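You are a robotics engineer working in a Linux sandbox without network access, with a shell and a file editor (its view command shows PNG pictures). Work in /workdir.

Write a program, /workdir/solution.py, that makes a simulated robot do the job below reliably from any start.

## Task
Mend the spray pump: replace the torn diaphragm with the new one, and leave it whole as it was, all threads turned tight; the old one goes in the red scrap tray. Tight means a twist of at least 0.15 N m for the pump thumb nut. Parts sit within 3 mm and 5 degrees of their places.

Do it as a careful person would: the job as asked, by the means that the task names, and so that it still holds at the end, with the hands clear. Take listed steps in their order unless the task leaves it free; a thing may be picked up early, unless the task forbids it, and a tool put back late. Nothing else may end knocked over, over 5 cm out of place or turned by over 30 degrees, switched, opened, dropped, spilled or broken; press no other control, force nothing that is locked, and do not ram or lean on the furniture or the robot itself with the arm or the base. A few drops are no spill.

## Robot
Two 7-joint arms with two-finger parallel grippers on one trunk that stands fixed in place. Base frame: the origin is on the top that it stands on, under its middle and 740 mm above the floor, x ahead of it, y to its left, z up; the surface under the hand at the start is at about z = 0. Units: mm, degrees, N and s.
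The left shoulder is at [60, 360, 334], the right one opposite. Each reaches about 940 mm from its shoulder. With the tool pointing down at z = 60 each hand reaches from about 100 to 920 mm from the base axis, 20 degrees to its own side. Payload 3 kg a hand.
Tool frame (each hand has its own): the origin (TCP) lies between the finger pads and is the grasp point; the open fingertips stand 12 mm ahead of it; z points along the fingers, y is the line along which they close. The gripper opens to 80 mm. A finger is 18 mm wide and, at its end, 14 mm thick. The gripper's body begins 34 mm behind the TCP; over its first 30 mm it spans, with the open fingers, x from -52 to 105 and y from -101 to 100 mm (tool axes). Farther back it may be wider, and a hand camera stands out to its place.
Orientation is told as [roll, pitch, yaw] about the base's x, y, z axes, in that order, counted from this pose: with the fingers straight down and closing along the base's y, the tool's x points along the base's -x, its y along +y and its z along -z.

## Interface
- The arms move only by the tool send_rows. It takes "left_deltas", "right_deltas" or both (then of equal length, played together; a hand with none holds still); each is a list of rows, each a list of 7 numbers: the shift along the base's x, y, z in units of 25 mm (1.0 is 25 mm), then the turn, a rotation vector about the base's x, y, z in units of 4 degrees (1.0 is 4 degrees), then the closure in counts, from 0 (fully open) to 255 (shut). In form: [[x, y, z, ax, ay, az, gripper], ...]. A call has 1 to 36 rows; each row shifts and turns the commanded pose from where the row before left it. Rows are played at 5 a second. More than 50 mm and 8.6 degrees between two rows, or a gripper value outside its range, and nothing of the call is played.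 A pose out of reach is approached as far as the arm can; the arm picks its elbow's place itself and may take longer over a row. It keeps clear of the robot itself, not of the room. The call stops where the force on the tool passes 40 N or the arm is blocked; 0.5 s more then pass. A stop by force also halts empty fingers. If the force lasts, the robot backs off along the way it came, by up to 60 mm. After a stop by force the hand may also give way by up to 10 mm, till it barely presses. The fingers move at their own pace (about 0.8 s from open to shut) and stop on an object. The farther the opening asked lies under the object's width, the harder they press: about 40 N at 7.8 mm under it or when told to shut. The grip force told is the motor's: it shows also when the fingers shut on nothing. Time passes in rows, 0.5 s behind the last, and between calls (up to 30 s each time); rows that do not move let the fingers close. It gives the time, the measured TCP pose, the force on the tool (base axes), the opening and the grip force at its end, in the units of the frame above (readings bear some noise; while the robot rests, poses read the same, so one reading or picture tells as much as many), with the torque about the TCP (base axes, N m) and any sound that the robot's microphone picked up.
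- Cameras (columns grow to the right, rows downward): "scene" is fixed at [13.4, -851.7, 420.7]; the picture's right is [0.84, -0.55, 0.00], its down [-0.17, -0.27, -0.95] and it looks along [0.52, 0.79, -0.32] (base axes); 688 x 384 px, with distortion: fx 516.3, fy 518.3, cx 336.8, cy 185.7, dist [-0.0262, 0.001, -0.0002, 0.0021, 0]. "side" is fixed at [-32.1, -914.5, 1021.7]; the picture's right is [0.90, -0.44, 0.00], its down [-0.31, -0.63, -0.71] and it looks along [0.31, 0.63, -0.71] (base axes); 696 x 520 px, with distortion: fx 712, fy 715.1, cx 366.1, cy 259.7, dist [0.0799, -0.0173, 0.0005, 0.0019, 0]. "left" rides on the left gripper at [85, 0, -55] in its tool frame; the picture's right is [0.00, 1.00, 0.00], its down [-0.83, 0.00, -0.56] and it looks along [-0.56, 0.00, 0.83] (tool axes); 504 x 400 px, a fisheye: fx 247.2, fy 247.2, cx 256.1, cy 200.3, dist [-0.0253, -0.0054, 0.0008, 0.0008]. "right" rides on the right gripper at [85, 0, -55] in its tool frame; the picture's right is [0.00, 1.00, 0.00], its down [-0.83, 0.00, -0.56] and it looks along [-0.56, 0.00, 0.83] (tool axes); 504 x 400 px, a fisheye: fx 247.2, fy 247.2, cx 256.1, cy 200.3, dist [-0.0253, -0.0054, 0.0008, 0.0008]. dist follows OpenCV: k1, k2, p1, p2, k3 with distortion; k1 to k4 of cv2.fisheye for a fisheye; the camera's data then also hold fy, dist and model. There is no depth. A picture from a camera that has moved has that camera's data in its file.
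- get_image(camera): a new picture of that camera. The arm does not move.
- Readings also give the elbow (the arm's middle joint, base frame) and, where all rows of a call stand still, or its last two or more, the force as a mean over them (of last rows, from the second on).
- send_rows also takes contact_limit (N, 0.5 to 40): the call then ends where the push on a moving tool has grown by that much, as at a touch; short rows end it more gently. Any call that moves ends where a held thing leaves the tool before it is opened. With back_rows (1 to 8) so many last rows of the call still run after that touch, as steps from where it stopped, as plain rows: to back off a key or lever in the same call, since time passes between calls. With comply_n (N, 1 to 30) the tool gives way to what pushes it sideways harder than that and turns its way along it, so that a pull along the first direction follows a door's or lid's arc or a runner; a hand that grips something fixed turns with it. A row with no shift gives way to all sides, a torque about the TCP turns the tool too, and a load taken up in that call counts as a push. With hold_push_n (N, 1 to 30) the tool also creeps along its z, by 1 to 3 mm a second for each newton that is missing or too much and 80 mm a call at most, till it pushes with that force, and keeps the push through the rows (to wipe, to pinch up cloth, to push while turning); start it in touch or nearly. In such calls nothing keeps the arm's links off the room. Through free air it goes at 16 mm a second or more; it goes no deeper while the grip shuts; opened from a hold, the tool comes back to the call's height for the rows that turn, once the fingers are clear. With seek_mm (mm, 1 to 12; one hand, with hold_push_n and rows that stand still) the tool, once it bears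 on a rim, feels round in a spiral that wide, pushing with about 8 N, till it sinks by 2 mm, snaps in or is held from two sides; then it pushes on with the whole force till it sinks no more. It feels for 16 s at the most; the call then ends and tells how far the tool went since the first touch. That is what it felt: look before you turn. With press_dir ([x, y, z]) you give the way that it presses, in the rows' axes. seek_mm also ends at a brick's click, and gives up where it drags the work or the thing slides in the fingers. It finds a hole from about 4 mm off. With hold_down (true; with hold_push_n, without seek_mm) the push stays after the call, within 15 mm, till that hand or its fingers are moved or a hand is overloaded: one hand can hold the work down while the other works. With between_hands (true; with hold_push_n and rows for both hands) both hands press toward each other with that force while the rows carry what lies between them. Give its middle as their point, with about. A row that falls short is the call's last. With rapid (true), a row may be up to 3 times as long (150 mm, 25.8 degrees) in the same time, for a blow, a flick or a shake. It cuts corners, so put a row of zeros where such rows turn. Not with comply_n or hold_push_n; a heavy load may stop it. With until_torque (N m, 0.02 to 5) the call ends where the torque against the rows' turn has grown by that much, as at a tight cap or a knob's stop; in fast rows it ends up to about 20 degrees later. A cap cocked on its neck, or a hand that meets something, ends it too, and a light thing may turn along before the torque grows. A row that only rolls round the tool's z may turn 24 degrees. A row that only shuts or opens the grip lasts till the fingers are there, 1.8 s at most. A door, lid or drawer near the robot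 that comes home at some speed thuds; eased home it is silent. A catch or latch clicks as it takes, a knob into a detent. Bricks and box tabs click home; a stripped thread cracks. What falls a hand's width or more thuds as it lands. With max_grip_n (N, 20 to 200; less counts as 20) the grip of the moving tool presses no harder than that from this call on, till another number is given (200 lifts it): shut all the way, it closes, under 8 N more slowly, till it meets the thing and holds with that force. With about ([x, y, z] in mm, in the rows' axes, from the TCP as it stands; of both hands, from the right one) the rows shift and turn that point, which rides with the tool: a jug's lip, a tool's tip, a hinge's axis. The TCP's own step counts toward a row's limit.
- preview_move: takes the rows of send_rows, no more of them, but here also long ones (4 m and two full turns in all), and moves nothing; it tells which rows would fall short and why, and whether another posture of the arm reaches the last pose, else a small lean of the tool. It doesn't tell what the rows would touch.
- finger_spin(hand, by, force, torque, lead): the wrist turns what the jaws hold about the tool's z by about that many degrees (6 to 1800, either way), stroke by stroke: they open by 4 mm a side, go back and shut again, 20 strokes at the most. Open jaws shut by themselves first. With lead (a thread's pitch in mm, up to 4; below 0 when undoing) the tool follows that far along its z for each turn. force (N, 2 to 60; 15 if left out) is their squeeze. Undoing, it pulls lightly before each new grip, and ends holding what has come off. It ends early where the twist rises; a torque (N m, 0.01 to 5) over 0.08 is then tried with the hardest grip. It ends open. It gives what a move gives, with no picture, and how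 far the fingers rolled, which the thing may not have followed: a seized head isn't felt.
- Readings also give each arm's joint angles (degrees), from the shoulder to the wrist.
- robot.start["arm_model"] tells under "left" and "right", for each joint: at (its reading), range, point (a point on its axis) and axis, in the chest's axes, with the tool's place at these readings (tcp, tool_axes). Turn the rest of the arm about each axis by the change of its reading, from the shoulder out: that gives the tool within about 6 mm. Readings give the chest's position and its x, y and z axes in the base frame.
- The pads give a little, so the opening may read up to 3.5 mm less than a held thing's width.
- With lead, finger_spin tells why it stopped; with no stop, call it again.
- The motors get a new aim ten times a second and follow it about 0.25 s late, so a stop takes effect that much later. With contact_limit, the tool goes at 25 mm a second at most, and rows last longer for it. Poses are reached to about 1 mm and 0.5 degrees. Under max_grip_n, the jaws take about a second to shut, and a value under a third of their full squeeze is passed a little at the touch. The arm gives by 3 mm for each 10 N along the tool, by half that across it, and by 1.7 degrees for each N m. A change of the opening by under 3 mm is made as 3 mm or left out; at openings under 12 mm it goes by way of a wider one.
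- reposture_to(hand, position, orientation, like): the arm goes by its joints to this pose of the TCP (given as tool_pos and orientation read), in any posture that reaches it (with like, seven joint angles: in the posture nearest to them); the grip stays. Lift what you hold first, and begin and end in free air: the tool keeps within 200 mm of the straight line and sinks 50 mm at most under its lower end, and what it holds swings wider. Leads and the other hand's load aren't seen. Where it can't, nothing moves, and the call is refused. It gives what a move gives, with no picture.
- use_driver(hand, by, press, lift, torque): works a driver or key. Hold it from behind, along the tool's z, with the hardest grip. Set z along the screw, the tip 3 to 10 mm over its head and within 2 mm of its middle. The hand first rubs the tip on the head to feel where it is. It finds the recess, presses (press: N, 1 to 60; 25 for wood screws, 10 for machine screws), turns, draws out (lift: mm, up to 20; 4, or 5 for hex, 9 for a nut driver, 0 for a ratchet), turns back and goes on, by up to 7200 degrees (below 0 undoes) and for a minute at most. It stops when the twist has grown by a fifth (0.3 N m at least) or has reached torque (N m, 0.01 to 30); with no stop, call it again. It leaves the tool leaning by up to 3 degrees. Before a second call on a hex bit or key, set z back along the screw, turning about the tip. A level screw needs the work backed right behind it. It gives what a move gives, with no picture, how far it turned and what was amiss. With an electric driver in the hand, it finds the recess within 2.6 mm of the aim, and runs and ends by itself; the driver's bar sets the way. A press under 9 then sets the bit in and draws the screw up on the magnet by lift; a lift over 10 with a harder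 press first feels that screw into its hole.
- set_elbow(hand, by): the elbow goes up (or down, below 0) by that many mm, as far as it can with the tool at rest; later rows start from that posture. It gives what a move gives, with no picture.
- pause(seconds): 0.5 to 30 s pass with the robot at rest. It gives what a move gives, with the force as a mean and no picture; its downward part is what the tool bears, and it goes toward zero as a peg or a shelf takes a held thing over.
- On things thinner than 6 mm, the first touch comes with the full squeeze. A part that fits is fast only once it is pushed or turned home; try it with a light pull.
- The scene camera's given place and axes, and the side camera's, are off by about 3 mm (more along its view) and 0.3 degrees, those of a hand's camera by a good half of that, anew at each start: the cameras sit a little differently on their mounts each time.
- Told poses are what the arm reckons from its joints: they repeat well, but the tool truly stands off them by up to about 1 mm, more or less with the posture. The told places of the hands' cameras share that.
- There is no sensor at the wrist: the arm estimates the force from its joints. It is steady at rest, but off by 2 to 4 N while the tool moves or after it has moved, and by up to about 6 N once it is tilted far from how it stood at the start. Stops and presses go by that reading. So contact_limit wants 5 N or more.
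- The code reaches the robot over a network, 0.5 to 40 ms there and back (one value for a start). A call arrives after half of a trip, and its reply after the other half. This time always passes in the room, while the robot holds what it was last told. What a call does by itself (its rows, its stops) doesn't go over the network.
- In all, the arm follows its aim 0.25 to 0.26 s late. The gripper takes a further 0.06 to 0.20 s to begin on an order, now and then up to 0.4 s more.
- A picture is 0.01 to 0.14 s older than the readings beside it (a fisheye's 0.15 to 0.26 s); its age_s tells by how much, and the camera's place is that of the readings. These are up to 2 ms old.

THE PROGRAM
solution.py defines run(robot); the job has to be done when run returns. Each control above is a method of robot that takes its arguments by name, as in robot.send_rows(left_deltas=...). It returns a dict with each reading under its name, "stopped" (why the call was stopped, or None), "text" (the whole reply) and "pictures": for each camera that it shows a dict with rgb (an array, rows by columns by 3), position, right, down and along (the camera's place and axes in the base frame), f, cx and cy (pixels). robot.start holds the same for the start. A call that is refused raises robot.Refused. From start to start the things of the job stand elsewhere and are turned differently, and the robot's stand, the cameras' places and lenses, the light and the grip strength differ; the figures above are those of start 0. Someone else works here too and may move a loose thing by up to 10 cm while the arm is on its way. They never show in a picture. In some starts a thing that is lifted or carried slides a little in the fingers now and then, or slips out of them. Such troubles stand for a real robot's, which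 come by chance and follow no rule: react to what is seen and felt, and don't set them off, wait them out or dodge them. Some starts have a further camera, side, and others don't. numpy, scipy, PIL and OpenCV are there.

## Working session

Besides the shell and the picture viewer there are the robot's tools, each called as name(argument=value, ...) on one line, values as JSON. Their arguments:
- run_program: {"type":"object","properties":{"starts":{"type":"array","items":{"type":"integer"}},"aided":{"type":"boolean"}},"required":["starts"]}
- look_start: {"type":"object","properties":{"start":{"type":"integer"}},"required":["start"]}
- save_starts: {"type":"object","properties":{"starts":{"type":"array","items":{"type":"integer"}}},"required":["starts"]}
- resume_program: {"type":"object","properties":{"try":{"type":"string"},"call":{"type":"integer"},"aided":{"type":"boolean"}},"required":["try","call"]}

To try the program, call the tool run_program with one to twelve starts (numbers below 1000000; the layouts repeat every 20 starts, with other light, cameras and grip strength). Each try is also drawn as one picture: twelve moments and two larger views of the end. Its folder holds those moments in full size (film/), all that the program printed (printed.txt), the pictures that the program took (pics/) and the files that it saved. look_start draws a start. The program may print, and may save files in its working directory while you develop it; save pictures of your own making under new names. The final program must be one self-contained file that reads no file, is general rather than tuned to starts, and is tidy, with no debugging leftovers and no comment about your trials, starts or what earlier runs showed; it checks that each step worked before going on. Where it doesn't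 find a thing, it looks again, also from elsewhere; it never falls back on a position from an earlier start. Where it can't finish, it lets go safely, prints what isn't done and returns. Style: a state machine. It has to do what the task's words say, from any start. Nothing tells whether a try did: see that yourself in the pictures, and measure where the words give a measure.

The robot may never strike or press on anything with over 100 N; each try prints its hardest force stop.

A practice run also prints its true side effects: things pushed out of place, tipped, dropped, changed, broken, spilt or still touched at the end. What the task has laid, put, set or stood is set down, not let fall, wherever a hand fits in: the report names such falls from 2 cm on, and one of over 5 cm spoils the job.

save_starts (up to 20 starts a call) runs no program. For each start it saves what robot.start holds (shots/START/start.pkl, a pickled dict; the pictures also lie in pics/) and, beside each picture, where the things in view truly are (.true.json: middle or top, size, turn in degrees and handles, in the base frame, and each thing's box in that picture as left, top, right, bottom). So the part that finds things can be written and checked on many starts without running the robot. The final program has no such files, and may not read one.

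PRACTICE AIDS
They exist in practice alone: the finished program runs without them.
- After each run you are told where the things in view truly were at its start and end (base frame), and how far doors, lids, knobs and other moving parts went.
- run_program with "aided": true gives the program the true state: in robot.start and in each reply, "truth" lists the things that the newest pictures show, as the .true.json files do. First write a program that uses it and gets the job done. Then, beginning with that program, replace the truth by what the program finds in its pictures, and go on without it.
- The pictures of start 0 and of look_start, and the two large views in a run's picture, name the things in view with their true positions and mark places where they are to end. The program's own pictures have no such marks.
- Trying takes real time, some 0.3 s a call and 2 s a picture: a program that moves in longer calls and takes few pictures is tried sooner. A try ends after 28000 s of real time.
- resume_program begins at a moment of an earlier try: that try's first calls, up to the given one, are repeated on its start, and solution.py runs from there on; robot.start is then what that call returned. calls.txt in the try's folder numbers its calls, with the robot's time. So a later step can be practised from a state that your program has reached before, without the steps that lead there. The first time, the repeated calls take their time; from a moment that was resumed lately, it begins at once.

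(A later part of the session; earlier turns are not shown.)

```bash
cd /workdir; cat src/c_vision.py src/d_hand.py
```

```text
# ---------------------------------------------------------------------------- seeing

EVIDENCE = dict(red=(2, 0.5), orange=(4, 0.5), green=(4, 0.5), brown=(2, 0.5), blue=(2, 0.5), slate=(1.5, 0.5),
                black=(0.8, 0.5), white=(0.8, 0.35), paper=(2, 0.5), metal=(0, 0), hole=(0, 0))


def ramp(values, low, high):
    return np.clip((values - low) / (high - low), 0, 1)


class View:
    """One picture of a hand camera. The camera's mount (its pose on the tool) and its colour balance are
    taken from the picture unless they are given."""

    def __init__(self, picture, tool, opening, balance=None, mount=None):
        self.lens = picture
        self.tool, self.fingers = tool, fingers(round(opening))
        if mount is None:
            axes = Rotation.from_matrix(np.c_[picture["right"], picture["down"], picture["along"]]).as_matrix()
            mount = inverse(tool) @ pose(picture["position"], axes)
        self.mount = mount
        self.height, self.width = picture["rgb"].shape[:2]
        raw = picture["rgb"].astype(np.float32)
        if balance is None:
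            ratios = np.median((raw / (raw[..., 1:2] + 0.01))[self.open_field & (raw[..., 1] > 40)], 0)
            balance = 1 / ratios
        self.balance = balance
        self.rgb = raw * balance.astype(np.float32)

    @property
    def camera(self):
        return self.tool @ self.mount

    @property
    def eye(self):
        return self.camera[:3, 3]

    def pixels(self, local):
        """Where points given in the camera's axes appear."""
        lens, k = self.lens, self.lens["dist"]
        across = np.hypot(local[..., 0], local[..., 1]) + 1e-9
        angle = np.arctan2(across, local[..., 2])
        square = np.minimum(angle * angle, 2.5)
        scale = angle * (1 + square * (k[0] + square * (k[1] + square * (k[2] + square * k[3])))) / across
        return np.stack([lens["cx"] + lens["f"] * scale * local[..., 0],
                         lens["cy"] + lens["fy"] * scale * local[..., 1]], -1)

    def project(self, points):
        return self.pixels(apply(inverse(self.camera), points))

    def rays(self, pixels):
        """The directions, in the base frame, in which these pixels look."""
        lens, k = self.lens, self.lens["dist"]
        flat = (np.asarray(pixels, float) - (lens["cx"], lens["cy"])) / (lens["f"], lens["fy"])
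        bent = angle = np.linalg.norm(flat, axis=-1, keepdims=True)
        for _ in range(5):
            square = angle * angle
            angle = bent / (1 + square * (k[0] + square * (k[1] + square * (k[2] + square * k[3]))))
        return np.concatenate([unit(flat) * np.sin(angle), np.cos(angle)], -1) @ self.camera[:3, :3].T

    def ground(self, pixels, z=0.0):
        """Where these pixels look at the level z."""
        rays = self.rays(pixels)
        return self.eye + rays * (z - self.eye[2]) / np.minimum(rays[..., 2:], -1e-3)

    def outline_mask(self, prisms):
        """The pixels that these prisms cover."""
        mask = np.zeros((self.height, self.width), np.uint8)
        for prism in prisms:
            points = self.project(prism.edges(8)[:, 0])
            cv2.fillConvexPoly(mask, cv2.convexHull(np.clip(points, -2000, 2000).round().astype(np.int32)), 1)
        return mask > 0

    @cached_property
    def grid(self):
        return np.indices((self.width, self.height)).T

    @cached_property
    def field(self):
        """The pixels inside the lens's circle that the gripper's body leaves free."""
        rays = self.rays(self.grid) @ self.tool[:3, :3]
        inside = np.linalg.norm(self.grid - (self.lens["cx"], self.lens["cy"]), axis=-1) < 0.48 * self.width
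        inside[[0, -1]] = inside[:, [0, -1]] = False
        return inside & (rays[..., 2] > -0.37 * rays[..., 0])

    @cached_property
    def open_field(self):
        covered = cv2.dilate(self.outline_mask(self.fingers.at(self.tool)).astype(np.uint8), np.ones((5, 5)))
        return self.field & (covered == 0)

    @cached_property
    def features(self):
        """Red and blue against green, and the brightness against the table's, all as logarithms."""
        logs = np.log(cv2.GaussianBlur(self.rgb, (0, 0), 0.7) + 5)
        red, blue, light = logs[..., 0] - logs[..., 1], logs[..., 2] - logs[..., 1], logs.mean(-1)
        x, y = np.moveaxis(self.grid / (self.width, self.height) - 0.5, -1, 0)
        terms = np.stack([np.ones_like(x), x, y, x * x, x * y, y * y], -1)
        grey = self.open_field & (np.hypot(red, blue) < 0.07) & (self.grid % 4 == 0).all(-1)
        samples, weights = light[grey], np.zeros(6)
        weights[0] = np.median(samples) if len(samples) else np.median(light)
        for width in (0.35, 0.25, 0.18, 0.18):
            near = terms[grey][np.abs(samples - terms[grey] @ weights) < width]
            misfit = samples[np.abs(samples - terms[grey] @ weights) < width] - near @ weights
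            weights += np.linalg.solve(near.T @ near + np.eye(6), near.T @ misfit)
        return red, blue, light - (terms @ weights).astype(np.float32)

    @cached_property
    def colours(self):
        """For each colour of the things, how well every pixel matches it, from 0 to 1."""
        red, blue, light = self.features
        strength, hue = np.hypot(red, blue), np.degrees(np.arctan2(blue, red))

        def tint(centre, width, low, high):
            return ramp(np.abs(wrap(hue - centre)), width + 5, width - 5) * ramp(strength, low, high)
        grey = ramp(strength, 0.22, 0.12)
        paper = ramp(strength, 0.25, 0.15) * ramp(cv2.blur(red - blue, (5, 5)) + 0.2 * light, 0.03, 0.11)
        printed = cv2.morphologyEx(paper, cv2.MORPH_CLOSE, np.ones((61, 61), np.uint8))
        half = np.full_like(light, 0.5)
        return dict(red=tint(-2, 26, 0.25, 0.5), orange=tint(-43, 14, 0.4, 0.6), green=tint(-140, 25, 0.2, 0.4),
                    brown=tint(-62, 22, 0.12, 0.22) * ramp(strength, 0.8, 0.6), blue=tint(158, 22, 0.25, 0.4),
                    slate=tint(155, 35, 0.05, 0.12) * ramp(strength, 0.5, 0.35),
                    black=grey * ramp(light, -0.35, -0.65), white=grey * ramp(light, -0.05, 0.25),
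                    paper=np.maximum(paper, 0.6 * printed), metal=half * grey, hole=half)

    def evidence(self, colour, ignored):
        """How much each pixel speaks for (above 0) or against a thing of that colour."""
        weight, doubt = EVIDENCE[colour]
        return (weight * (self.colours[colour] - doubt) * (self.open_field & ~ignored)).astype(np.float32)

    @staticmethod
    def sample(image, pixels):
        flat = pixels.reshape(-1, pixels.shape[-2], 2).astype(np.float32)
        values = cv2.remap(image, flat[..., 0], flat[..., 1], cv2.INTER_LINEAR)
        return values.reshape(pixels.shape[:-1] + image.shape[2:])


def edge_matches(shape, frame, view, reach, blockers=()):
    """Where the picture shows the shape's edges: its points, their normals in the picture, the pixels found,
    and how many points were looked for."""
    rows, colours, is_mark = shape.edges
    sight = apply(inverse(frame), view.eye) - rows[:, 0]
    facing = np.einsum("nkj,nj->nk", rows[:, 2:], unit(sight))
    keep = np.where(is_mark, facing[:, 0] > 0.25, facing[:, 0] * facing[:, 1] < 0)
    rows, colours, is_mark, sight = rows[keep], colours[keep], is_mark[keep], sight[keep]
    outward = np.where(is_mark[:, None], rows[:, 3], rows[:, 2] + rows[:, 3])
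    beside = rows[:, 0] + 0.8 * outward
    keep = ~shape.hides(rows[:, 0], sight)
    keep &= is_mark | ~(shape.hides(beside, sight) | shape.hides(beside, -sight) & (colours == "black"))
    points = apply(frame, rows[:, 0])
    for other, place in (*blockers, (view.fingers, view.tool)):
        local = apply(inverse(place), points)
        keep &= ~other.hides(local, apply(inverse(place), view.eye) - local)
    pixels = view.project(points)
    keep &= view.sample(view.field.astype(np.float32), pixels[None])[0] > 0.99 if len(points) else False
    rows, colours, outward, pixels = rows[keep], colours[keep], outward[keep], pixels[keep]
    if not len(rows):
        return np.zeros((0, 3)), np.zeros((0, 2)), np.zeros((0, 2)), 0
    along = unit(view.project(apply(frame, rows[:, 0] + 0.1 * rows[:, 1])) - pixels)
    normals = np.c_[along[:, 1], -along[:, 0]]
    normals *= np.sign(((view.project(apply(frame, rows[:, 0] + 0.1 * outward)) - pixels) * normals).sum(1))[:, None]

    steps = np.arange(-reach - 2, reach + 2.1, 0.5)
    lines = pixels[:, None] + steps[:, None] * normals[:, None]
    profile = np.mean([view.sample(view.rgb, lines + side * along[:, None]) for side in (-1, 0, 1)], 0)
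    change = profile[:, 6:-2] - profile[:, 2:-6]
    slope = np.linalg.norm(profile[:, 5:-3] - profile[:, 3:-5] + change / 2, axis=-1)
    likely = np.ones_like(slope)
    for colour in set(colours):
        own = colours == colour
        if colour in ("black", "hole"):
            likely[own] = np.where(change[own].sum(-1) > 0, 1, 0.3)
        elif colour == "white":
            likely[own] = np.where(change[own].sum(-1) < 0, 1, 0.5)
        elif colour != "metal":
            match = view.sample(view.colours[colour], lines[own])
            likely[own] = np.clip(match[:, :-8] - match[:, 8:], 0.02, 1)
    steps = steps[4:-4]
    peak = np.zeros_like(slope, bool)
    peak[:, 1:-1] = (slope[:, 1:-1] > slope[:, :-2]) & (slope[:, 1:-1] >= slope[:, 2:])
    merit = peak * np.sqrt(slope) * likely * np.exp(-0.5 * (steps / (0.7 * reach)) ** 2)
    best, each = merit.argmax(1).clip(1, len(steps) - 2), np.arange(len(rows))
    before, at, after = (slope[each, best + k] for k in (-1, 0, 1))
    offsets = steps[best] + 0.25 * (before - after) / np.minimum(before - 2 * at + after, -1e-6)
    found = (merit[each, best] > 0) & (at * likely[each, best] > 8)
    return rows[found, 0], normals[found], (pixels + offsets[:, None] * normals)[found], len(rows)


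class Matcher:
    """Rates poses of a shape by the colours that some views show there; known things are left out."""

    def __init__(self, shape, views, known=()):
        self.shape, self.views = shape, views
        self.points, colours, self.shown = shape.skin
        self.colours, self.layer = np.unique(colours, return_inverse=True)
        self.ignored = [view.outline_mask([prism for other, frame in known for prism in other.at(frame)])
                        for view in views]
        self.atlases = [np.vstack([view.evidence(colour, ignored) for colour in self.colours])
                        for view, ignored in zip(views, self.ignored)]

    def scores(self, frames, atlases=None):
        total = np.zeros(len(frames))
        for view, atlas in zip(self.views, atlases or self.atlases):
            for first in range(0, len(frames), 400):
                local = (inverse(view.camera) @ frames[first:first + 400]).astype(np.float32)
                points = self.points.astype(np.float32) @ local[:, :3, :3].transpose(0, 2, 1) + local[:, None, :3, 3]
                eyes = -np.einsum("mji,mj->mi", local[:, :3, :3], local[:, :3, 3]) - self.shape.middle
                areas = self.shown[(eyes @ SIGHTS.T).argmax(1)] / np.maximum((points * points).sum(-1), 1600)
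                pixels = np.clip(view.pixels(points), 0, (view.width - 1, view.height - 1))
                pixels[..., 1] += self.layer * view.height
                total[first:first + 400] += (view.sample(atlas, pixels) * areas).sum(1) * view.lens["f"] ** 2
        return total

    def quality(self, frame):
        """The pose's score as a share of the best that it could have."""
        ideal = [np.vstack([(view.open_field & ~ignored) * np.float32(EVIDENCE[colour][0] * (1 - EVIDENCE[colour][1]))
                            for colour in self.colours]) for view, ignored in zip(self.views, self.ignored)]
        return self.scores(frame[None])[0] / max(self.scores(frame[None], ideal)[0], 40)

    def seeds(self, colours, heights):
        """Points at these heights behind the larger patches of these colours."""
        found = []
        for view, ignored in zip(self.views, self.ignored):
            patches = (sum(view.colours[colour] for colour in colours) > 0.5) & view.open_field & ~ignored
            _, _, stats, centres = cv2.connectedComponentsWithStats(patches.astype(np.uint8))
            for k in 1 + np.argsort(-stats[1:, cv2.CC_STAT_AREA])[:12]:
                if stats[k, cv2.CC_STAT_AREA] >= 8:
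                    found += [view.ground(centres[k], z) for z in heights]
        found = np.array(found).reshape(-1, 3)
        return found[np.linalg.norm(found[:, :2], axis=1) < 1000]

    def climb(self, frames, spread, axes=np.eye(3), rivals=6, rounds=10):
        """Improve the best of these poses by ever smaller random changes along the given axes."""
        random = np.random.default_rng(0)
        scores, leaders = self.scores(frames), []
        for k in np.argsort(-scores):
            if all(np.abs(apply(frames[k] - frames[j], self.shape.corners)).max() > 0.6 * self.shape.radius
                   for j in leaders):
                leaders.append(k)
            if len(leaders) == rivals:
                break
        best, middle = frames[leaders], np.r_[self.shape.middle, 1]
        for k in range(rounds):
            trials = np.repeat(best, 40, 0)
            six = random.normal(size=(len(trials), 6)) * spread * 0.12 ** (k / rounds)
            six[::40] = 0
            centres = (trials @ middle)[:, :3] + six[:, :3] @ axes.T
            trials[:, :3, :3] = turn(six[:, 3:] @ axes.T) @ trials[:, :3, :3]
            trials[:, :3, 3] = centres - trials[:, :3, :3] @ middle[:3]
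            lowest = (trials[:, 2, :3] @ self.shape.corners.T).min(1) + trials[:, 2, 3]
            trials[:, 2, 3] -= np.minimum(lowest, 0)
            scores = self.scores(trials).reshape(-1, 40)
            best = trials[np.arange(len(best)) * 40 + scores.argmax(1)]
        return best[np.argsort(-scores.max(1))]


def fit_edges(shape, frame, views, spread, axes=None, blockers=(), mount_spread=None):
    """Lay the shape's edges on those in the views. The pose may change by about spread, along and about the
    given axes; with mount_spread the views' mount is fitted too. Gives the pose and the share of edge points
    that agree with it."""
    axes = frame if axes is None else axes
    spread = np.r_[spread, [] if mount_spread is None else mount_spread]
    change, agreeing, mount = np.zeros(len(spread)), 0.0, views[0].mount

    def place(values):
        if mount_spread is not None:
            for view in views:
                view.mount = nudged(mount, values[6:])
        return nudged(axes, values[:6]) @ inverse(axes) @ frame

    for reach in (6, 4, 3, 2.5, 2.5):
        matches = [edge_matches(shape, place(change), view, reach, blockers) for view in views]
        if sum(len(match[0]) for match in matches) < 10:
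            return frame, 0.0

        def misses(values):
            placed = place(values)
            return np.concatenate([((view.project(apply(placed, points)) - pixels) * normals).sum(1)
                                   for view, (points, normals, pixels, _) in zip(views, matches)])
        start = misses(change)
        slopes = np.array([misses(change + step) - start for step in np.eye(len(change)) * 1e-3]).T * 1e3
        step = np.zeros(len(change))
        for _ in range(5):
            weights = 0.5 / (1 + ((start + slopes @ step) / (0.25 * reach)) ** 2)
            step = np.linalg.solve(slopes.T @ (slopes * weights[:, None]) + np.diag(spread ** -2.0),
                                   -slopes.T @ (weights * start) - change / spread ** 2)
        change = change + step
        agreeing = (np.abs(misses(change)) < 1).sum() / sum(match[3] for match in matches)
    return place(change), agreeing


LEVEL = np.array([8, 8, 0.5, 0.3, 0.3, 10])
SEATED = np.array([2, 2, 3, 3, 3, 3.0])
ANYHOW = np.array([8, 8, 8, 15, 15, 15.0])
GRIPPED = np.array([4, 0.7, 4, 2, 8, 4])


def best_fit(shape, frames, views, spread, axes=None, blockers=()):
    """The best edge fit from these poses; the first stands unless another is clearly better."""
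    fits = [fit_edges(shape, frame, views, spread, axes, blockers) for frame in frames]
    if not fits:
        return None, 0.0
    return fits[np.argmax([agreeing + 0.03 * (k == 0) for k, (_, agreeing) in enumerate(fits)])]


def find_level(matcher, colours, blockers=(), z=0.0, frames=None):
    """Where the matcher's shape stands upright at the level z, and how well its edges agree there."""
    shape = matcher.shape
    if frames is None:
        frames = [level(*seed[:2], z, yaw) for seed in matcher.seeds(colours, [z + shape.middle[2]])
                  for yaw in range(0, 360, 15)]
    if not len(frames):
        return None, 0.0
    step = 0.2 * shape.radius
    rivals = matcher.climb(np.array(frames), np.array([step, step, 0, 0, 0, 10]))
    rivals = [frame for frame in rivals if matcher.quality(frame) > 0.15][:4]
    return best_fit(shape, rivals, matcher.views, LEVEL, blockers=blockers)


def find_anyhow(matcher, colours, blockers, may_rest):
    """Where the matcher's shape lies in whatever way, and how well its edges agree there."""
    shape, views = matcher.shape, matcher.views
    seeds = matcher.seeds(colours, np.arange(5, 90, 8))
    if not len(seeds):
        return None, 0.0
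    patches = [cv2.blur(sum(view.evidence(colour, ignored) for colour in colours), (5, 5))
               for view, ignored in zip(views, matcher.ignored)]
    support = sum(view.sample(patch, view.project(seeds)[None])[0].clip(-0.3, 1) for view, patch in zip(views, patches))
    centres = []
    for seed in seeds[np.argsort(-support + 0.002 * seeds[:, 2])]:
        if len(centres) < 8 and all(np.linalg.norm(seed - other) > 0.35 * shape.radius for other in centres):
            centres.append(seed)
    ups = np.vstack([UP, (0.01, 0, -1), directions(40)])
    turns = [turn(swing(UP, up)) @ turn(UP * yaw) for up in ups for yaw in range(0, 360, 30)]
    frames = np.array([pose(centre - rotation @ shape.middle, rotation) for centre in centres for rotation in turns])
    rivals = matcher.climb(frames, np.r_[np.full(3, 0.17 * shape.radius), 14, 14, 14], rivals=14, rounds=16)
    fits = [fit_edges(shape, fit_edges(shape, frame, views, ANYHOW, blockers=blockers)[0], views, ANYHOW,
                      blockers=blockers) for frame in rivals[:8]]
    fits = [(frame, agreeing) for frame, agreeing in fits if may_rest(frame) and matcher.quality(frame) > 0.1]
    return max(fits, key=lambda fit: fit[1] + 0.5 * matcher.quality(fit[0]), default=(None, 0.0))


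# ---------------------------------------------------------------------------- moving

GRIP_FORCE = 40


class Setback(Exception):
    """A step did not work out."""


def tool_pose(place, yaw, lean=(0, 0, 0)):
    """The tool pointing down, turned by yaw and then leaned by a rotation vector."""
    return pose(place, turn(lean) @ turn(UP * yaw) @ DOWN)


def backed(tool, distance):
    return shifted(tool, -distance * tool[:3, 2])


class Hand:
    """One arm. Its aim is held as seven numbers: place, lean and a yaw that runs on as the wrist does."""

    def __init__(self, robot, name):
        self.robot, self.name, self.side = robot, name, 1 if name == "left" else -1
        self.shoulder = np.array([60.0, 360.0 * self.side, 334.0])
        self.reading, self.closure = robot.start, 0.0
        self.aim_at_reading()

    @property
    def measured(self):
        rotation = Rotation.from_euler("xyz", self.reading[self.name + "_orientation"], degrees=True).as_matrix()
        return pose(self.reading[self.name + "_tool_pos"], rotation @ DOWN)

    @property
    def opening(self):
        return self.reading[self.name + "_opening"]

    @property
    def tool(self):
        return self.frame(self.aim)

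    @staticmethod
    def frame(numbers):
        return tool_pose(numbers[:3], numbers[6], numbers[3:6])

    def easy_yaw(self, place):
        """The yaw that leaves the wrist in the middle of its range there."""
        return heading(np.asarray(place)[:2] - self.shoulder[:2]) - 45 * self.side

    def numbers(self, tool, roll=0.0):
        lean = swing(UP, -tool[:3, 2])
        near = self.easy_yaw(tool[:3, 3]) + roll
        return np.r_[tool[:3, 3], lean, near + wrap(heading(turn(-lean) @ -tool[:3, 0]) - near)]

    def twist(self, tool):
        """How far this pose takes the wrist from the middle of its range."""
        return abs(self.numbers(tool)[6] - self.easy_yaw(tool[:3, 3]))

    def knuckle(self, tool):
        """About where the wrist's middle is at this pose."""
        inward = unit((self.shoulder - tool[:3, 3] + 207 * tool[:3, 2]) * (1, 1, 0))
        return tool[:3, 3] - 207 * tool[:3, 2] + 88 * turn(swing(UP, -tool[:3, 2])) @ inward

    def may_reach(self, tool, spare=0.0):
        span = np.linalg.norm(self.knuckle(tool) - self.shoulder)
        return 210 + spare < span < 712 - spare and self.twist(tool) < 135 - spare / 2

    def aim_at_reading(self):
        self.aim = self.numbers(self.measured, self.side * (self.reading[self.name + "_joint angles"][6] + 45))
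        self.samples = 1

    def rows(self, start, end, count):
        rows, before = [], start
        for k in range(1, count + 1):
            after = start + (end - start) * k / count
            after[:3] = start[:3] + np.round(after[:3] - start[:3], 1)
            spin = Rotation.from_matrix(self.frame(after)[:3, :3] @ self.frame(before)[:3, :3].T)
            rows.append([*map(float, (after - before)[:3] / 25), *map(float, spin.as_rotvec(degrees=True) / 4),
                         self.closure])
            before = after
        return rows

    def reaches(self, tools):
        """Whether the robot itself finds the way through these poses in reach."""
        points = [self.aim, *map(self.numbers, tools)]
        rows = [row for start, end in zip(points, points[1:])
                for row in self.rows(start, end, 1 + int(np.linalg.norm((end - start)[3:]) / 60))]
        try:
            return "fall short" not in self.robot.preview_move(**{self.name + "_deltas": rows})["text"]
        except self.robot.Refused:
            return False

    def send(self, rows, **limits):
        self.reading = self.robot.send_rows(**{self.name + "_deltas": rows}, **limits)
        return self.reading["stopped"] or ("out of reach" if "out of reach" in self.reading["text"] else None)

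    def try_move(self, tool, step=30.0, **limits):
        """Go straight to a pose. Gives why the arm stopped short of it, or None."""
        end = self.numbers(tool)
        change = end - self.aim
        way, lean = np.linalg.norm(change[:3]), np.linalg.norm(change[3:6])
        if way < 0.05 and lean + abs(change[6]) < 0.02:
            return None
        only_rolls = way < 1 and lean < 0.01 and np.linalg.norm(end[3:6]) < 0.5
        count = int(np.ceil(max(way / step, (lean + abs(change[6])) / (23.5 if only_rolls else 8))))
        rows = self.rows(self.aim, end, count)
        for first in range(0, count, 36):
            stopped = self.send(rows[first:first + 36], **limits)
            if stopped:
                if "as much as was asked" in stopped and lean + abs(change[6]) < 0.02:
                    along = change[:3] / way
                    self.aim[:3] += along * (along @ (self.measured[:3, 3] - self.aim[:3]))
                else:
                    self.aim_at_reading()
                return stopped
        self.aim = np.r_[self.aim[:3] + np.round(change[:3], 1), end[3:]]
        if way > 5 and not limits:
            self.samples = min(self.samples + 1, 10)
            self.aim[:3] += (self.measured[:3, 3] - self.aim[:3]) / self.samples
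        return None

    def move(self, tool, step=30.0, **limits):
        stopped = self.try_move(tool, step, **limits)
        if stopped:
            raise Setback("the arm stopped: " + stopped)

    def jaws(self, opening):
        self.closure = float(np.clip((80 - opening) / 80 * 255, 0, 255))
        if self.send([[0.0] * 6 + [self.closure]], max_grip_n=GRIP_FORCE):
            self.aim_at_reading()

    def picture(self):
        """A picture and the pose that it shows: the camera lags, so the arm has to come to rest first."""
        self.reading = self.robot.pause(seconds=0.5)
        return self.robot.get_image(camera=self.name)["pictures"][self.name], self.measured, self.opening

    def spin(self, **how):
        """Turn what is between the jaws with the wrist. Gives how far it rolled, and why it stopped."""
        self.reading = self.robot.finger_spin(hand=self.name, **how)
        self.aim_at_reading()
        self.closure = float(np.clip((80 - self.opening) / 80 * 255, 0, 255))
        rolled = re.search(r"fingers rolled: *-?([\d.]+)", self.reading["text"])
        return float(rolled[1]) if rolled else 0.0, self.reading["stopped"] or ""
```

```bash
cd /workdir; cat src/e_bench.py
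```

```text
# ---------------------------------------------------------------------------- what lies where

class Part:
    """A loose part. Its place is "pump", "table", "tray", "hand", "astray" (lying anyhow) or "lost".

    hold is the TCP of its usual grip and the width there. pinches are other ways to take it: a point,
    the closing axis (None for any across a round body) and the width. It looks the same after a turn by period.
    """

    def __init__(self, name, shape, colours, seat, period, hold, pinches, place="pump"):
        self.name, self.shape, self.colours, self.seat, self.period = name, shape, colours, seat, period
        self.hold, self.width = hold
        self.pinches, self.place = pinches, place
        self.pose = None
        self.strokes = 0
        self.firm = 0

    @property
    def thing(self):
        return self.shape, self.pose


def make_parts():
    across, along = (0, 1, 0), (1, 0, 0)
    knob = (0, 0, 16.5), 14.6
    sheet = [((0, 0, 8.5), None, 14.6), *(((x, 0, 1.5), across, 54) for x in (0, -22, 22))]
    nuts = [Part("thumb nut", NUT, ["red"], level(x, 0, 63), 1, ((0, 0, 24.5), 21), [((0, 0, 22.2), None, 21)])
            for x in STUDS]
    head = Part("pump head", HEAD, ["red", "black"], level(0, 0, 57), 360, ((27, 0, 13.7), 54),
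                [((-27, 0, 3), across, 54), ((27, 0, 3), across, 54), ((0, 0, 13), along, 45)])
    valve = Part("valve plate", VALVE, ["orange", "green", "white"], level(0, 0, 45), 360, ((0, 0, 14), 54),
                 [*(((x, 0, 6), across, 54) for x in (0, -24, 24)), *(((0, y, 6), UP, 12) for y in (-19, 19))])
    torn = Part("torn diaphragm", TORN, ["brown"], level(0, 0, 42), 180, knob, sheet)
    new = Part("new diaphragm", NEW, ["blue"], level(0, 0, 42), 180, knob, sheet, "lost")
    return nuts, head, valve, torn, new


def wide(width):
    """The opening for going round something of this width."""
    return round(width + (12 if width > 40 else 18))


def off_route(points, start, end):
    """How far points lie from the straight way between two others."""
    share = np.clip((points - start) @ unit(end - start).T / max(np.linalg.norm(end - start), 1), 0, 1)
    return np.linalg.norm(points - start - share[..., None] * (end - start), axis=-1)


class Bench:
    """The things on the table as last seen, and the plans that follow from them."""

    def __init__(self, hand):
        self.hand = hand
        self.nuts, self.head, self.valve, self.torn, self.new = make_parts()
        self.parts = [*self.nuts, self.head, self.valve, self.torn, self.new]
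        self.pump = self.tray = self.leaflet = None
        self.held = self.grasp = None

    def things(self, without=None):
        fixed = [(BODY, self.pump), (TRAY_WALLS, self.tray), (LEAFLET, self.leaflet)]
        loose = [part.thing for part in self.parts if part is not without and part.place not in ("hand", "lost")]
        return [(shape, frame) for shape, frame in fixed + loose if frame is not None]

    def seat(self, part):
        return self.pump @ part.seat

    def room(self, tool, opening, things):
        """The least room round the hand at this pose."""
        least = 20.0
        for shape, frame in ((fingers(round(opening)), tool), (PALM, tool), (KNUCKLE, pose(self.hand.knuckle(tool)))):
            least = clearance(shape, frame, things, min(least, shape.lowest(frame) + 2))
            if least < 0:
                break
        return least

    def route(self, goal):
        """Up, across and down to the goal, no higher than it takes to pass over everything."""
        hand, things = self.hand, self.things()
        start, end = hand.aim.copy(), hand.numbers(goal)
        way, angle = np.linalg.norm((end - start)[:2]), np.linalg.norm((end - start)[3:])
        if way < 4 and angle < 5:
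            return [goal]
        height = min(start[2], end[2])
        if any(part.place == "lost" for part in self.parts):
            height = max(height, 130)
        for share in np.linspace(0, 1, 2 + int(way / 15 + angle / 12)):
            numbers = start + (end - start) * share
            while height < 400:
                numbers[2] = height
                tool = hand.frame(numbers)
                spare = self.room(tool, hand.opening, things) - 10
                if self.held:
                    carried = tool @ self.grasp
                    spare = min(spare, clearance(self.held.shape, carried, things, 10) - 5,
                                self.held.shape.lowest(carried) - 15)
                if spare >= 0:
                    break
                height += max(2, -spare)
        start[2], end[2] = max(start[2], height), max(end[2], height)
        return [hand.frame(start), hand.frame(end), goal]

    def first_workable(self, tools, opening, margin, without=None, above=None):
        """The first pose that leaves the hand room and that the arm reaches, coming in along the tool or from above."""
        things = [*self.things(without), (STAND, np.eye(4))]

        def approach(tool):
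            return backed(tool, 60) if above is None else shifted(tool, UP * above)
        roomy = (tool for tool in tools if self.hand.may_reach(tool)
                 and self.room(tool, opening, things) >= margin and self.room(approach(tool), opening, things) >= margin)
        return next((tool for tool in islice(roomy, 40) if self.hand.reaches([*self.route(approach(tool)), tool])), None)

    def usual_grip(self, part):
        """The grip from straight above that suits the work on the pump, or None."""
        yaw = heading(part.pose[:3, 0])
        if part.period == 360:
            way = 1 if self.hand.twist(self.pump @ pose(rotation=DOWN)) <= 90 else -1
            tools = [tool_pose(apply(part.pose, np.multiply(part.hold, (way, 1, 1))), yaw + 90 - 90 * way)]
        else:
            place = apply(part.pose, part.hold)
            yaws = ([yaw + turned + extra for extra in (0, -25, 25) for turned in (0, 180)] if part.period == 180
                    else self.hand.easy_yaw(place) + np.array([0, 30, -30, 60, -60, 90, -90, 120, -120]))
            tools = [tool_pose(place, each) for each in yaws]
            tools.sort(key=lambda tool: self.hand.twist(tool) > 100)
        return self.first_workable(tools, wide(part.width), 2, part)

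    def righted(self, grasp, slant):
        """The hand's turn that holds a part upright but for slant, toward the way it hangs in a plumb hand."""
        needed = swing(grasp[:3, 2], -UP)
        return pose(rotation=DOWN @ turn(unit(needed) * max(0, np.linalg.norm(needed) - slant)))

    def set_down(self, part, grasp, opening):
        """The hand's pose that sets a part on the table at the origin as upright as the hand can, and the slant left."""
        for slant in range(0, 185, 5):
            tool = self.righted(grasp, slant)
            middle = apply(tool @ grasp, part.shape.middle)
            tool = shifted(tool, -np.r_[middle[:2], part.shape.lowest(tool @ grasp)])
            if tilt(tool @ pose(rotation=DOWN)) < 80 and PALM.lowest(tool) > 5 and fingers(opening).lowest(tool) > -1:
                break
        return tool, slant

    def any_grip(self, part):
        """The grip, however slanted, after which the part can be set down most upright; and the width there."""
        choices = []
        for rank, (point, axis, width) in enumerate(part.pinches):
            centre, own = apply(part.pose, point), part.pose[:3, 2]
            if axis is None:
                flat = unit(np.cross(own, UP + (1e-4, 0, 0)))
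                axes = [turn(own * angle) @ flat for angle in range(0, 360, 15)]
            else:
                axes = [way * part.pose[:3, :3] @ axis for way in (1, -1)]
            for closing in axes:
                plumb = unit(closing * closing[2] - UP)
                for pitch in range(-45, 46, 5) if abs(closing[2]) < 0.7 else ():
                    forward = turn(closing * pitch) @ plumb
                    rotation = np.c_[np.cross(closing, forward), closing, forward]
                    for depth in (3, 6, 8.5, 11):
                        tool = pose(centre - depth * forward, rotation)
                        if (fingers(wide(width)).lowest(tool) > 0.8 and PALM.lowest(tool) > 5
                                and self.hand.may_reach(tool)):
                            slant = self.set_down(part, inverse(tool) @ part.pose, wide(width))[1]
                            askew = 90 - abs(90 - angle_between(forward, own))
                            cost = (3 * slant + 0.3 * angle_between(forward, -UP) + 0.3 * askew + 1.5 * depth + 3 * rank
                                    + 40 * (part.period == 180 and width > 40) + 0.1 * self.hand.twist(tool))
                            choices.append((cost, tool, width))
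        choices.sort(key=lambda choice: choice[0])
        things, previews = [*self.things(part), (STAND, np.eye(4))], 0
        for _, tool, width in choices:
            if previews < 40 and all(self.room(backed(tool, back), wide(width), things) >= 2
                                     and self.room(backed(tool, back), wide(width), [part.thing]) >= 1.5
                                     for back in (0, 10, 30, 60)):
                previews += 1
                if self.hand.reaches([*self.route(backed(tool, 60)), tool]):
                    return tool, width
        return None, None

    def parking(self, opening):
        """The hand's pose that sets the held part on a free spot near the pump, off the ways of the others."""
        part, things = self.held, [*self.things(), (STAND, np.eye(4))]
        tool, slant = self.set_down(part, self.grasp, opening)
        home = self.pump[:2, 3]
        spots = home + 15 * (np.indices((49, 49)).reshape(2, -1).T - 24)
        spots = spots[spots[:, 0] > 100]
        costs = np.linalg.norm(spots - home, axis=1)
        ends = [other.pose[:2, 3] for other in self.parts if other.place == "table"]
        for end in ends + [self.tray[:2, 3]] * (self.torn.place != "tray"):
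            costs += 1.5 * np.maximum(0, 60 - off_route(spots, home, end))
        for end in ends:
            costs += 1.5 * np.maximum(0, 60 - np.array([off_route(end, home, spot) for spot in spots]))
        usual = heading(self.pump[:3, 0]) - heading((tool @ self.grasp)[:3, 0])
        choices = sorted((cost + 0.7 * abs(wrap(extra, part.period / 2)) + 0.01 * abs(extra), k, usual + extra)
                         for k, cost in enumerate(costs) for extra in range(-180, 180, 30))
        margin = 38 if slant < 20 else 60

        def free(goal):
            return (self.hand.may_reach(goal, 40)
                    and clearance(part.shape, goal @ self.grasp, things, margin) >= margin
                    and self.room(shifted(goal, UP * 12), opening + 10, things) >= 12)
        goals = (level(*spots[k], 0, yaw) @ tool for _, k, yaw in choices)
        return self.first_workable(filter(free, goals), opening, 0, above=25)

    def tray_spot(self, opening):
        """The hand's pose that lays the held part in the tray; the hand leans if the tray is too near its shoulder."""
        shape, outward = self.held.shape, unit((self.tray[:3, 3] - self.hand.shoulder) * (1, 1, 0))
        offsets = sorted(((x, y) for x in (0, -18, 18) for y in (0, -14, 14)), key=np.linalg.norm)
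        tools = []
        for lean in (0, 6, 12, 18):
            for x, y in offsets:
                for yaw in (0, 180):
                    laid = self.tray @ level(x, y, 0, yaw)
                    laid[:3, :3] = turn(np.cross(UP, outward) * lean) @ laid[:3, :3]
                    laid[2, 3] += self.tray[2, 3] + TRAY_FLOOR - shape.lowest(laid)
                    tools.append(laid @ inverse(self.grasp))
        tools.sort(key=lambda tool: not self.hand.may_reach(tool, 20))
        return self.first_workable(tools, opening, -1, above=35)

    def viewpoints(self, spot, height, count):
        """Up to count poses from which the camera sees a spot from different sides."""
        hand, found = self.hand, []
        outward = spot[:2] - hand.shoulder[:2]
        place = np.r_[hand.shoulder[:2] + unit(outward) * np.clip(np.linalg.norm(outward), 330, 720), height]
        for roll in (0, -110, 110, -55, 55)[:count]:
            yaw = hand.easy_yaw(place) + roll
            tools = (tool_pose(place + shift, yaw) for shift in (
                (0, 0, 0), (-50, 0, 20), (60, 30, 0), (0, 70, 0), (-60, 0, 120), (110, 80, 40)))
            found.append(self.first_workable(tools, 80, 15, above=0))
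        return sorted((tool for tool in found if tool is not None), key=lambda tool: -hand.numbers(tool)[6])

    def is_seated(self, part, frame):
        """Whether this pose is the part's place on the pump; a nut may stand anywhere up its stud."""
        offset = inverse(self.seat(part)) @ frame
        high, slack = (9, 12) if part in self.nuts else (2.5, 3.5)
        return (np.linalg.norm(offset[:2, 3]) < 2.5 and -3 < offset[2, 3] < high and tilt(offset) < slack
                and abs(wrap(heading(offset[:3, 0]), part.period / 2)) < 4)

    def in_tray(self, part):
        corners = apply(inverse(self.tray) @ part.pose, part.shape.corners)
        return bool((np.abs(corners[:, :2]) < (83, 58)).all())

    def may_rest(self, part, frame):
        """Whether the part could lie like this: on something, and not inside anything."""
        room = min(clearance(part.shape, frame, self.things(part)), part.shape.lowest(frame))
        return room > -4 and (room < 5 or sum(other.place == "lost" for other in self.parts) > 1)

    def matcher(self, part, views):
        """A matcher for the part that overlooks known things of its colours."""
        known = [(LEAFLET, self.leaflet)]
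        if "red" in part.colours:
            known += [(TRAY, self.tray), *(nut.thing for nut in self.nuts if nut is not part and nut.place != "lost")]
        return Matcher(part.shape, views, [thing for thing in known if thing[1] is not None])

    def see_seated(self, part, views):
        """Whether the views show the part on its seat; if so, that is noted."""
        seat = self.seat(part)
        starts = [shifted(seat, UP * z) for z in ((0, 3, 6) if part in self.nuts else (0,))]
        frame, agreeing = best_fit(part.shape, starts, views, SEATED, blockers=self.things(part))
        seated = agreeing > 0.5 and self.is_seated(part, frame) and self.matcher(part, views).quality(frame) > -0.2
        if seated:
            part.pose, part.place = frame if part in self.nuts else seat, "pump"
        return seated

    def see_unmoved(self, part, views):
        """Whether the views show the part about where it was; if so, its pose is brought up to date."""
        spread = LEVEL if part.place != "astray" else np.array([1.5, 1.5, 1.5, 3, 3, 3])
        start = part.pose if part.place != "table" else level(*part.pose[:2, 3], 0, heading(part.pose[:3, 0]))
        frame, agreeing = fit_edges(part.shape, start, views, spread, blockers=self.things(part))
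        unmoved = agreeing > (0.6 if part.place == "table" else 0.4)
        if unmoved:
            part.pose = frame
        return unmoved

    def see_level(self, part, views):
        """Whether the views show the part upright on the table; if so, that is noted."""
        frame, agreeing = find_level(self.matcher(part, views), part.colours, self.things(part))
        found = agreeing > 0.65 and tilt(frame) < 2.5 and abs(frame[2, 3]) < 3 and self.may_rest(part, frame)
        if found:
            part.pose, part.place = frame, "table"
        return found

    def see_anyhow(self, part, views):
        """Whether the views show the part at all; if so, that is noted."""
        if self.see_seated(part, views):
            return True
        frame, agreeing = find_anyhow(self.matcher(part, views), part.colours, self.things(part),
                                      lambda each: self.may_rest(part, each))
        if agreeing < 0.4 or (tilt(frame) < 5 and abs(frame[2, 3]) < 3.5):
            if self.see_level(part, views):
                return True
        if agreeing >= 0.4:
            part.pose, part.place = frame, "astray"
        return agreeing >= 0.4
```

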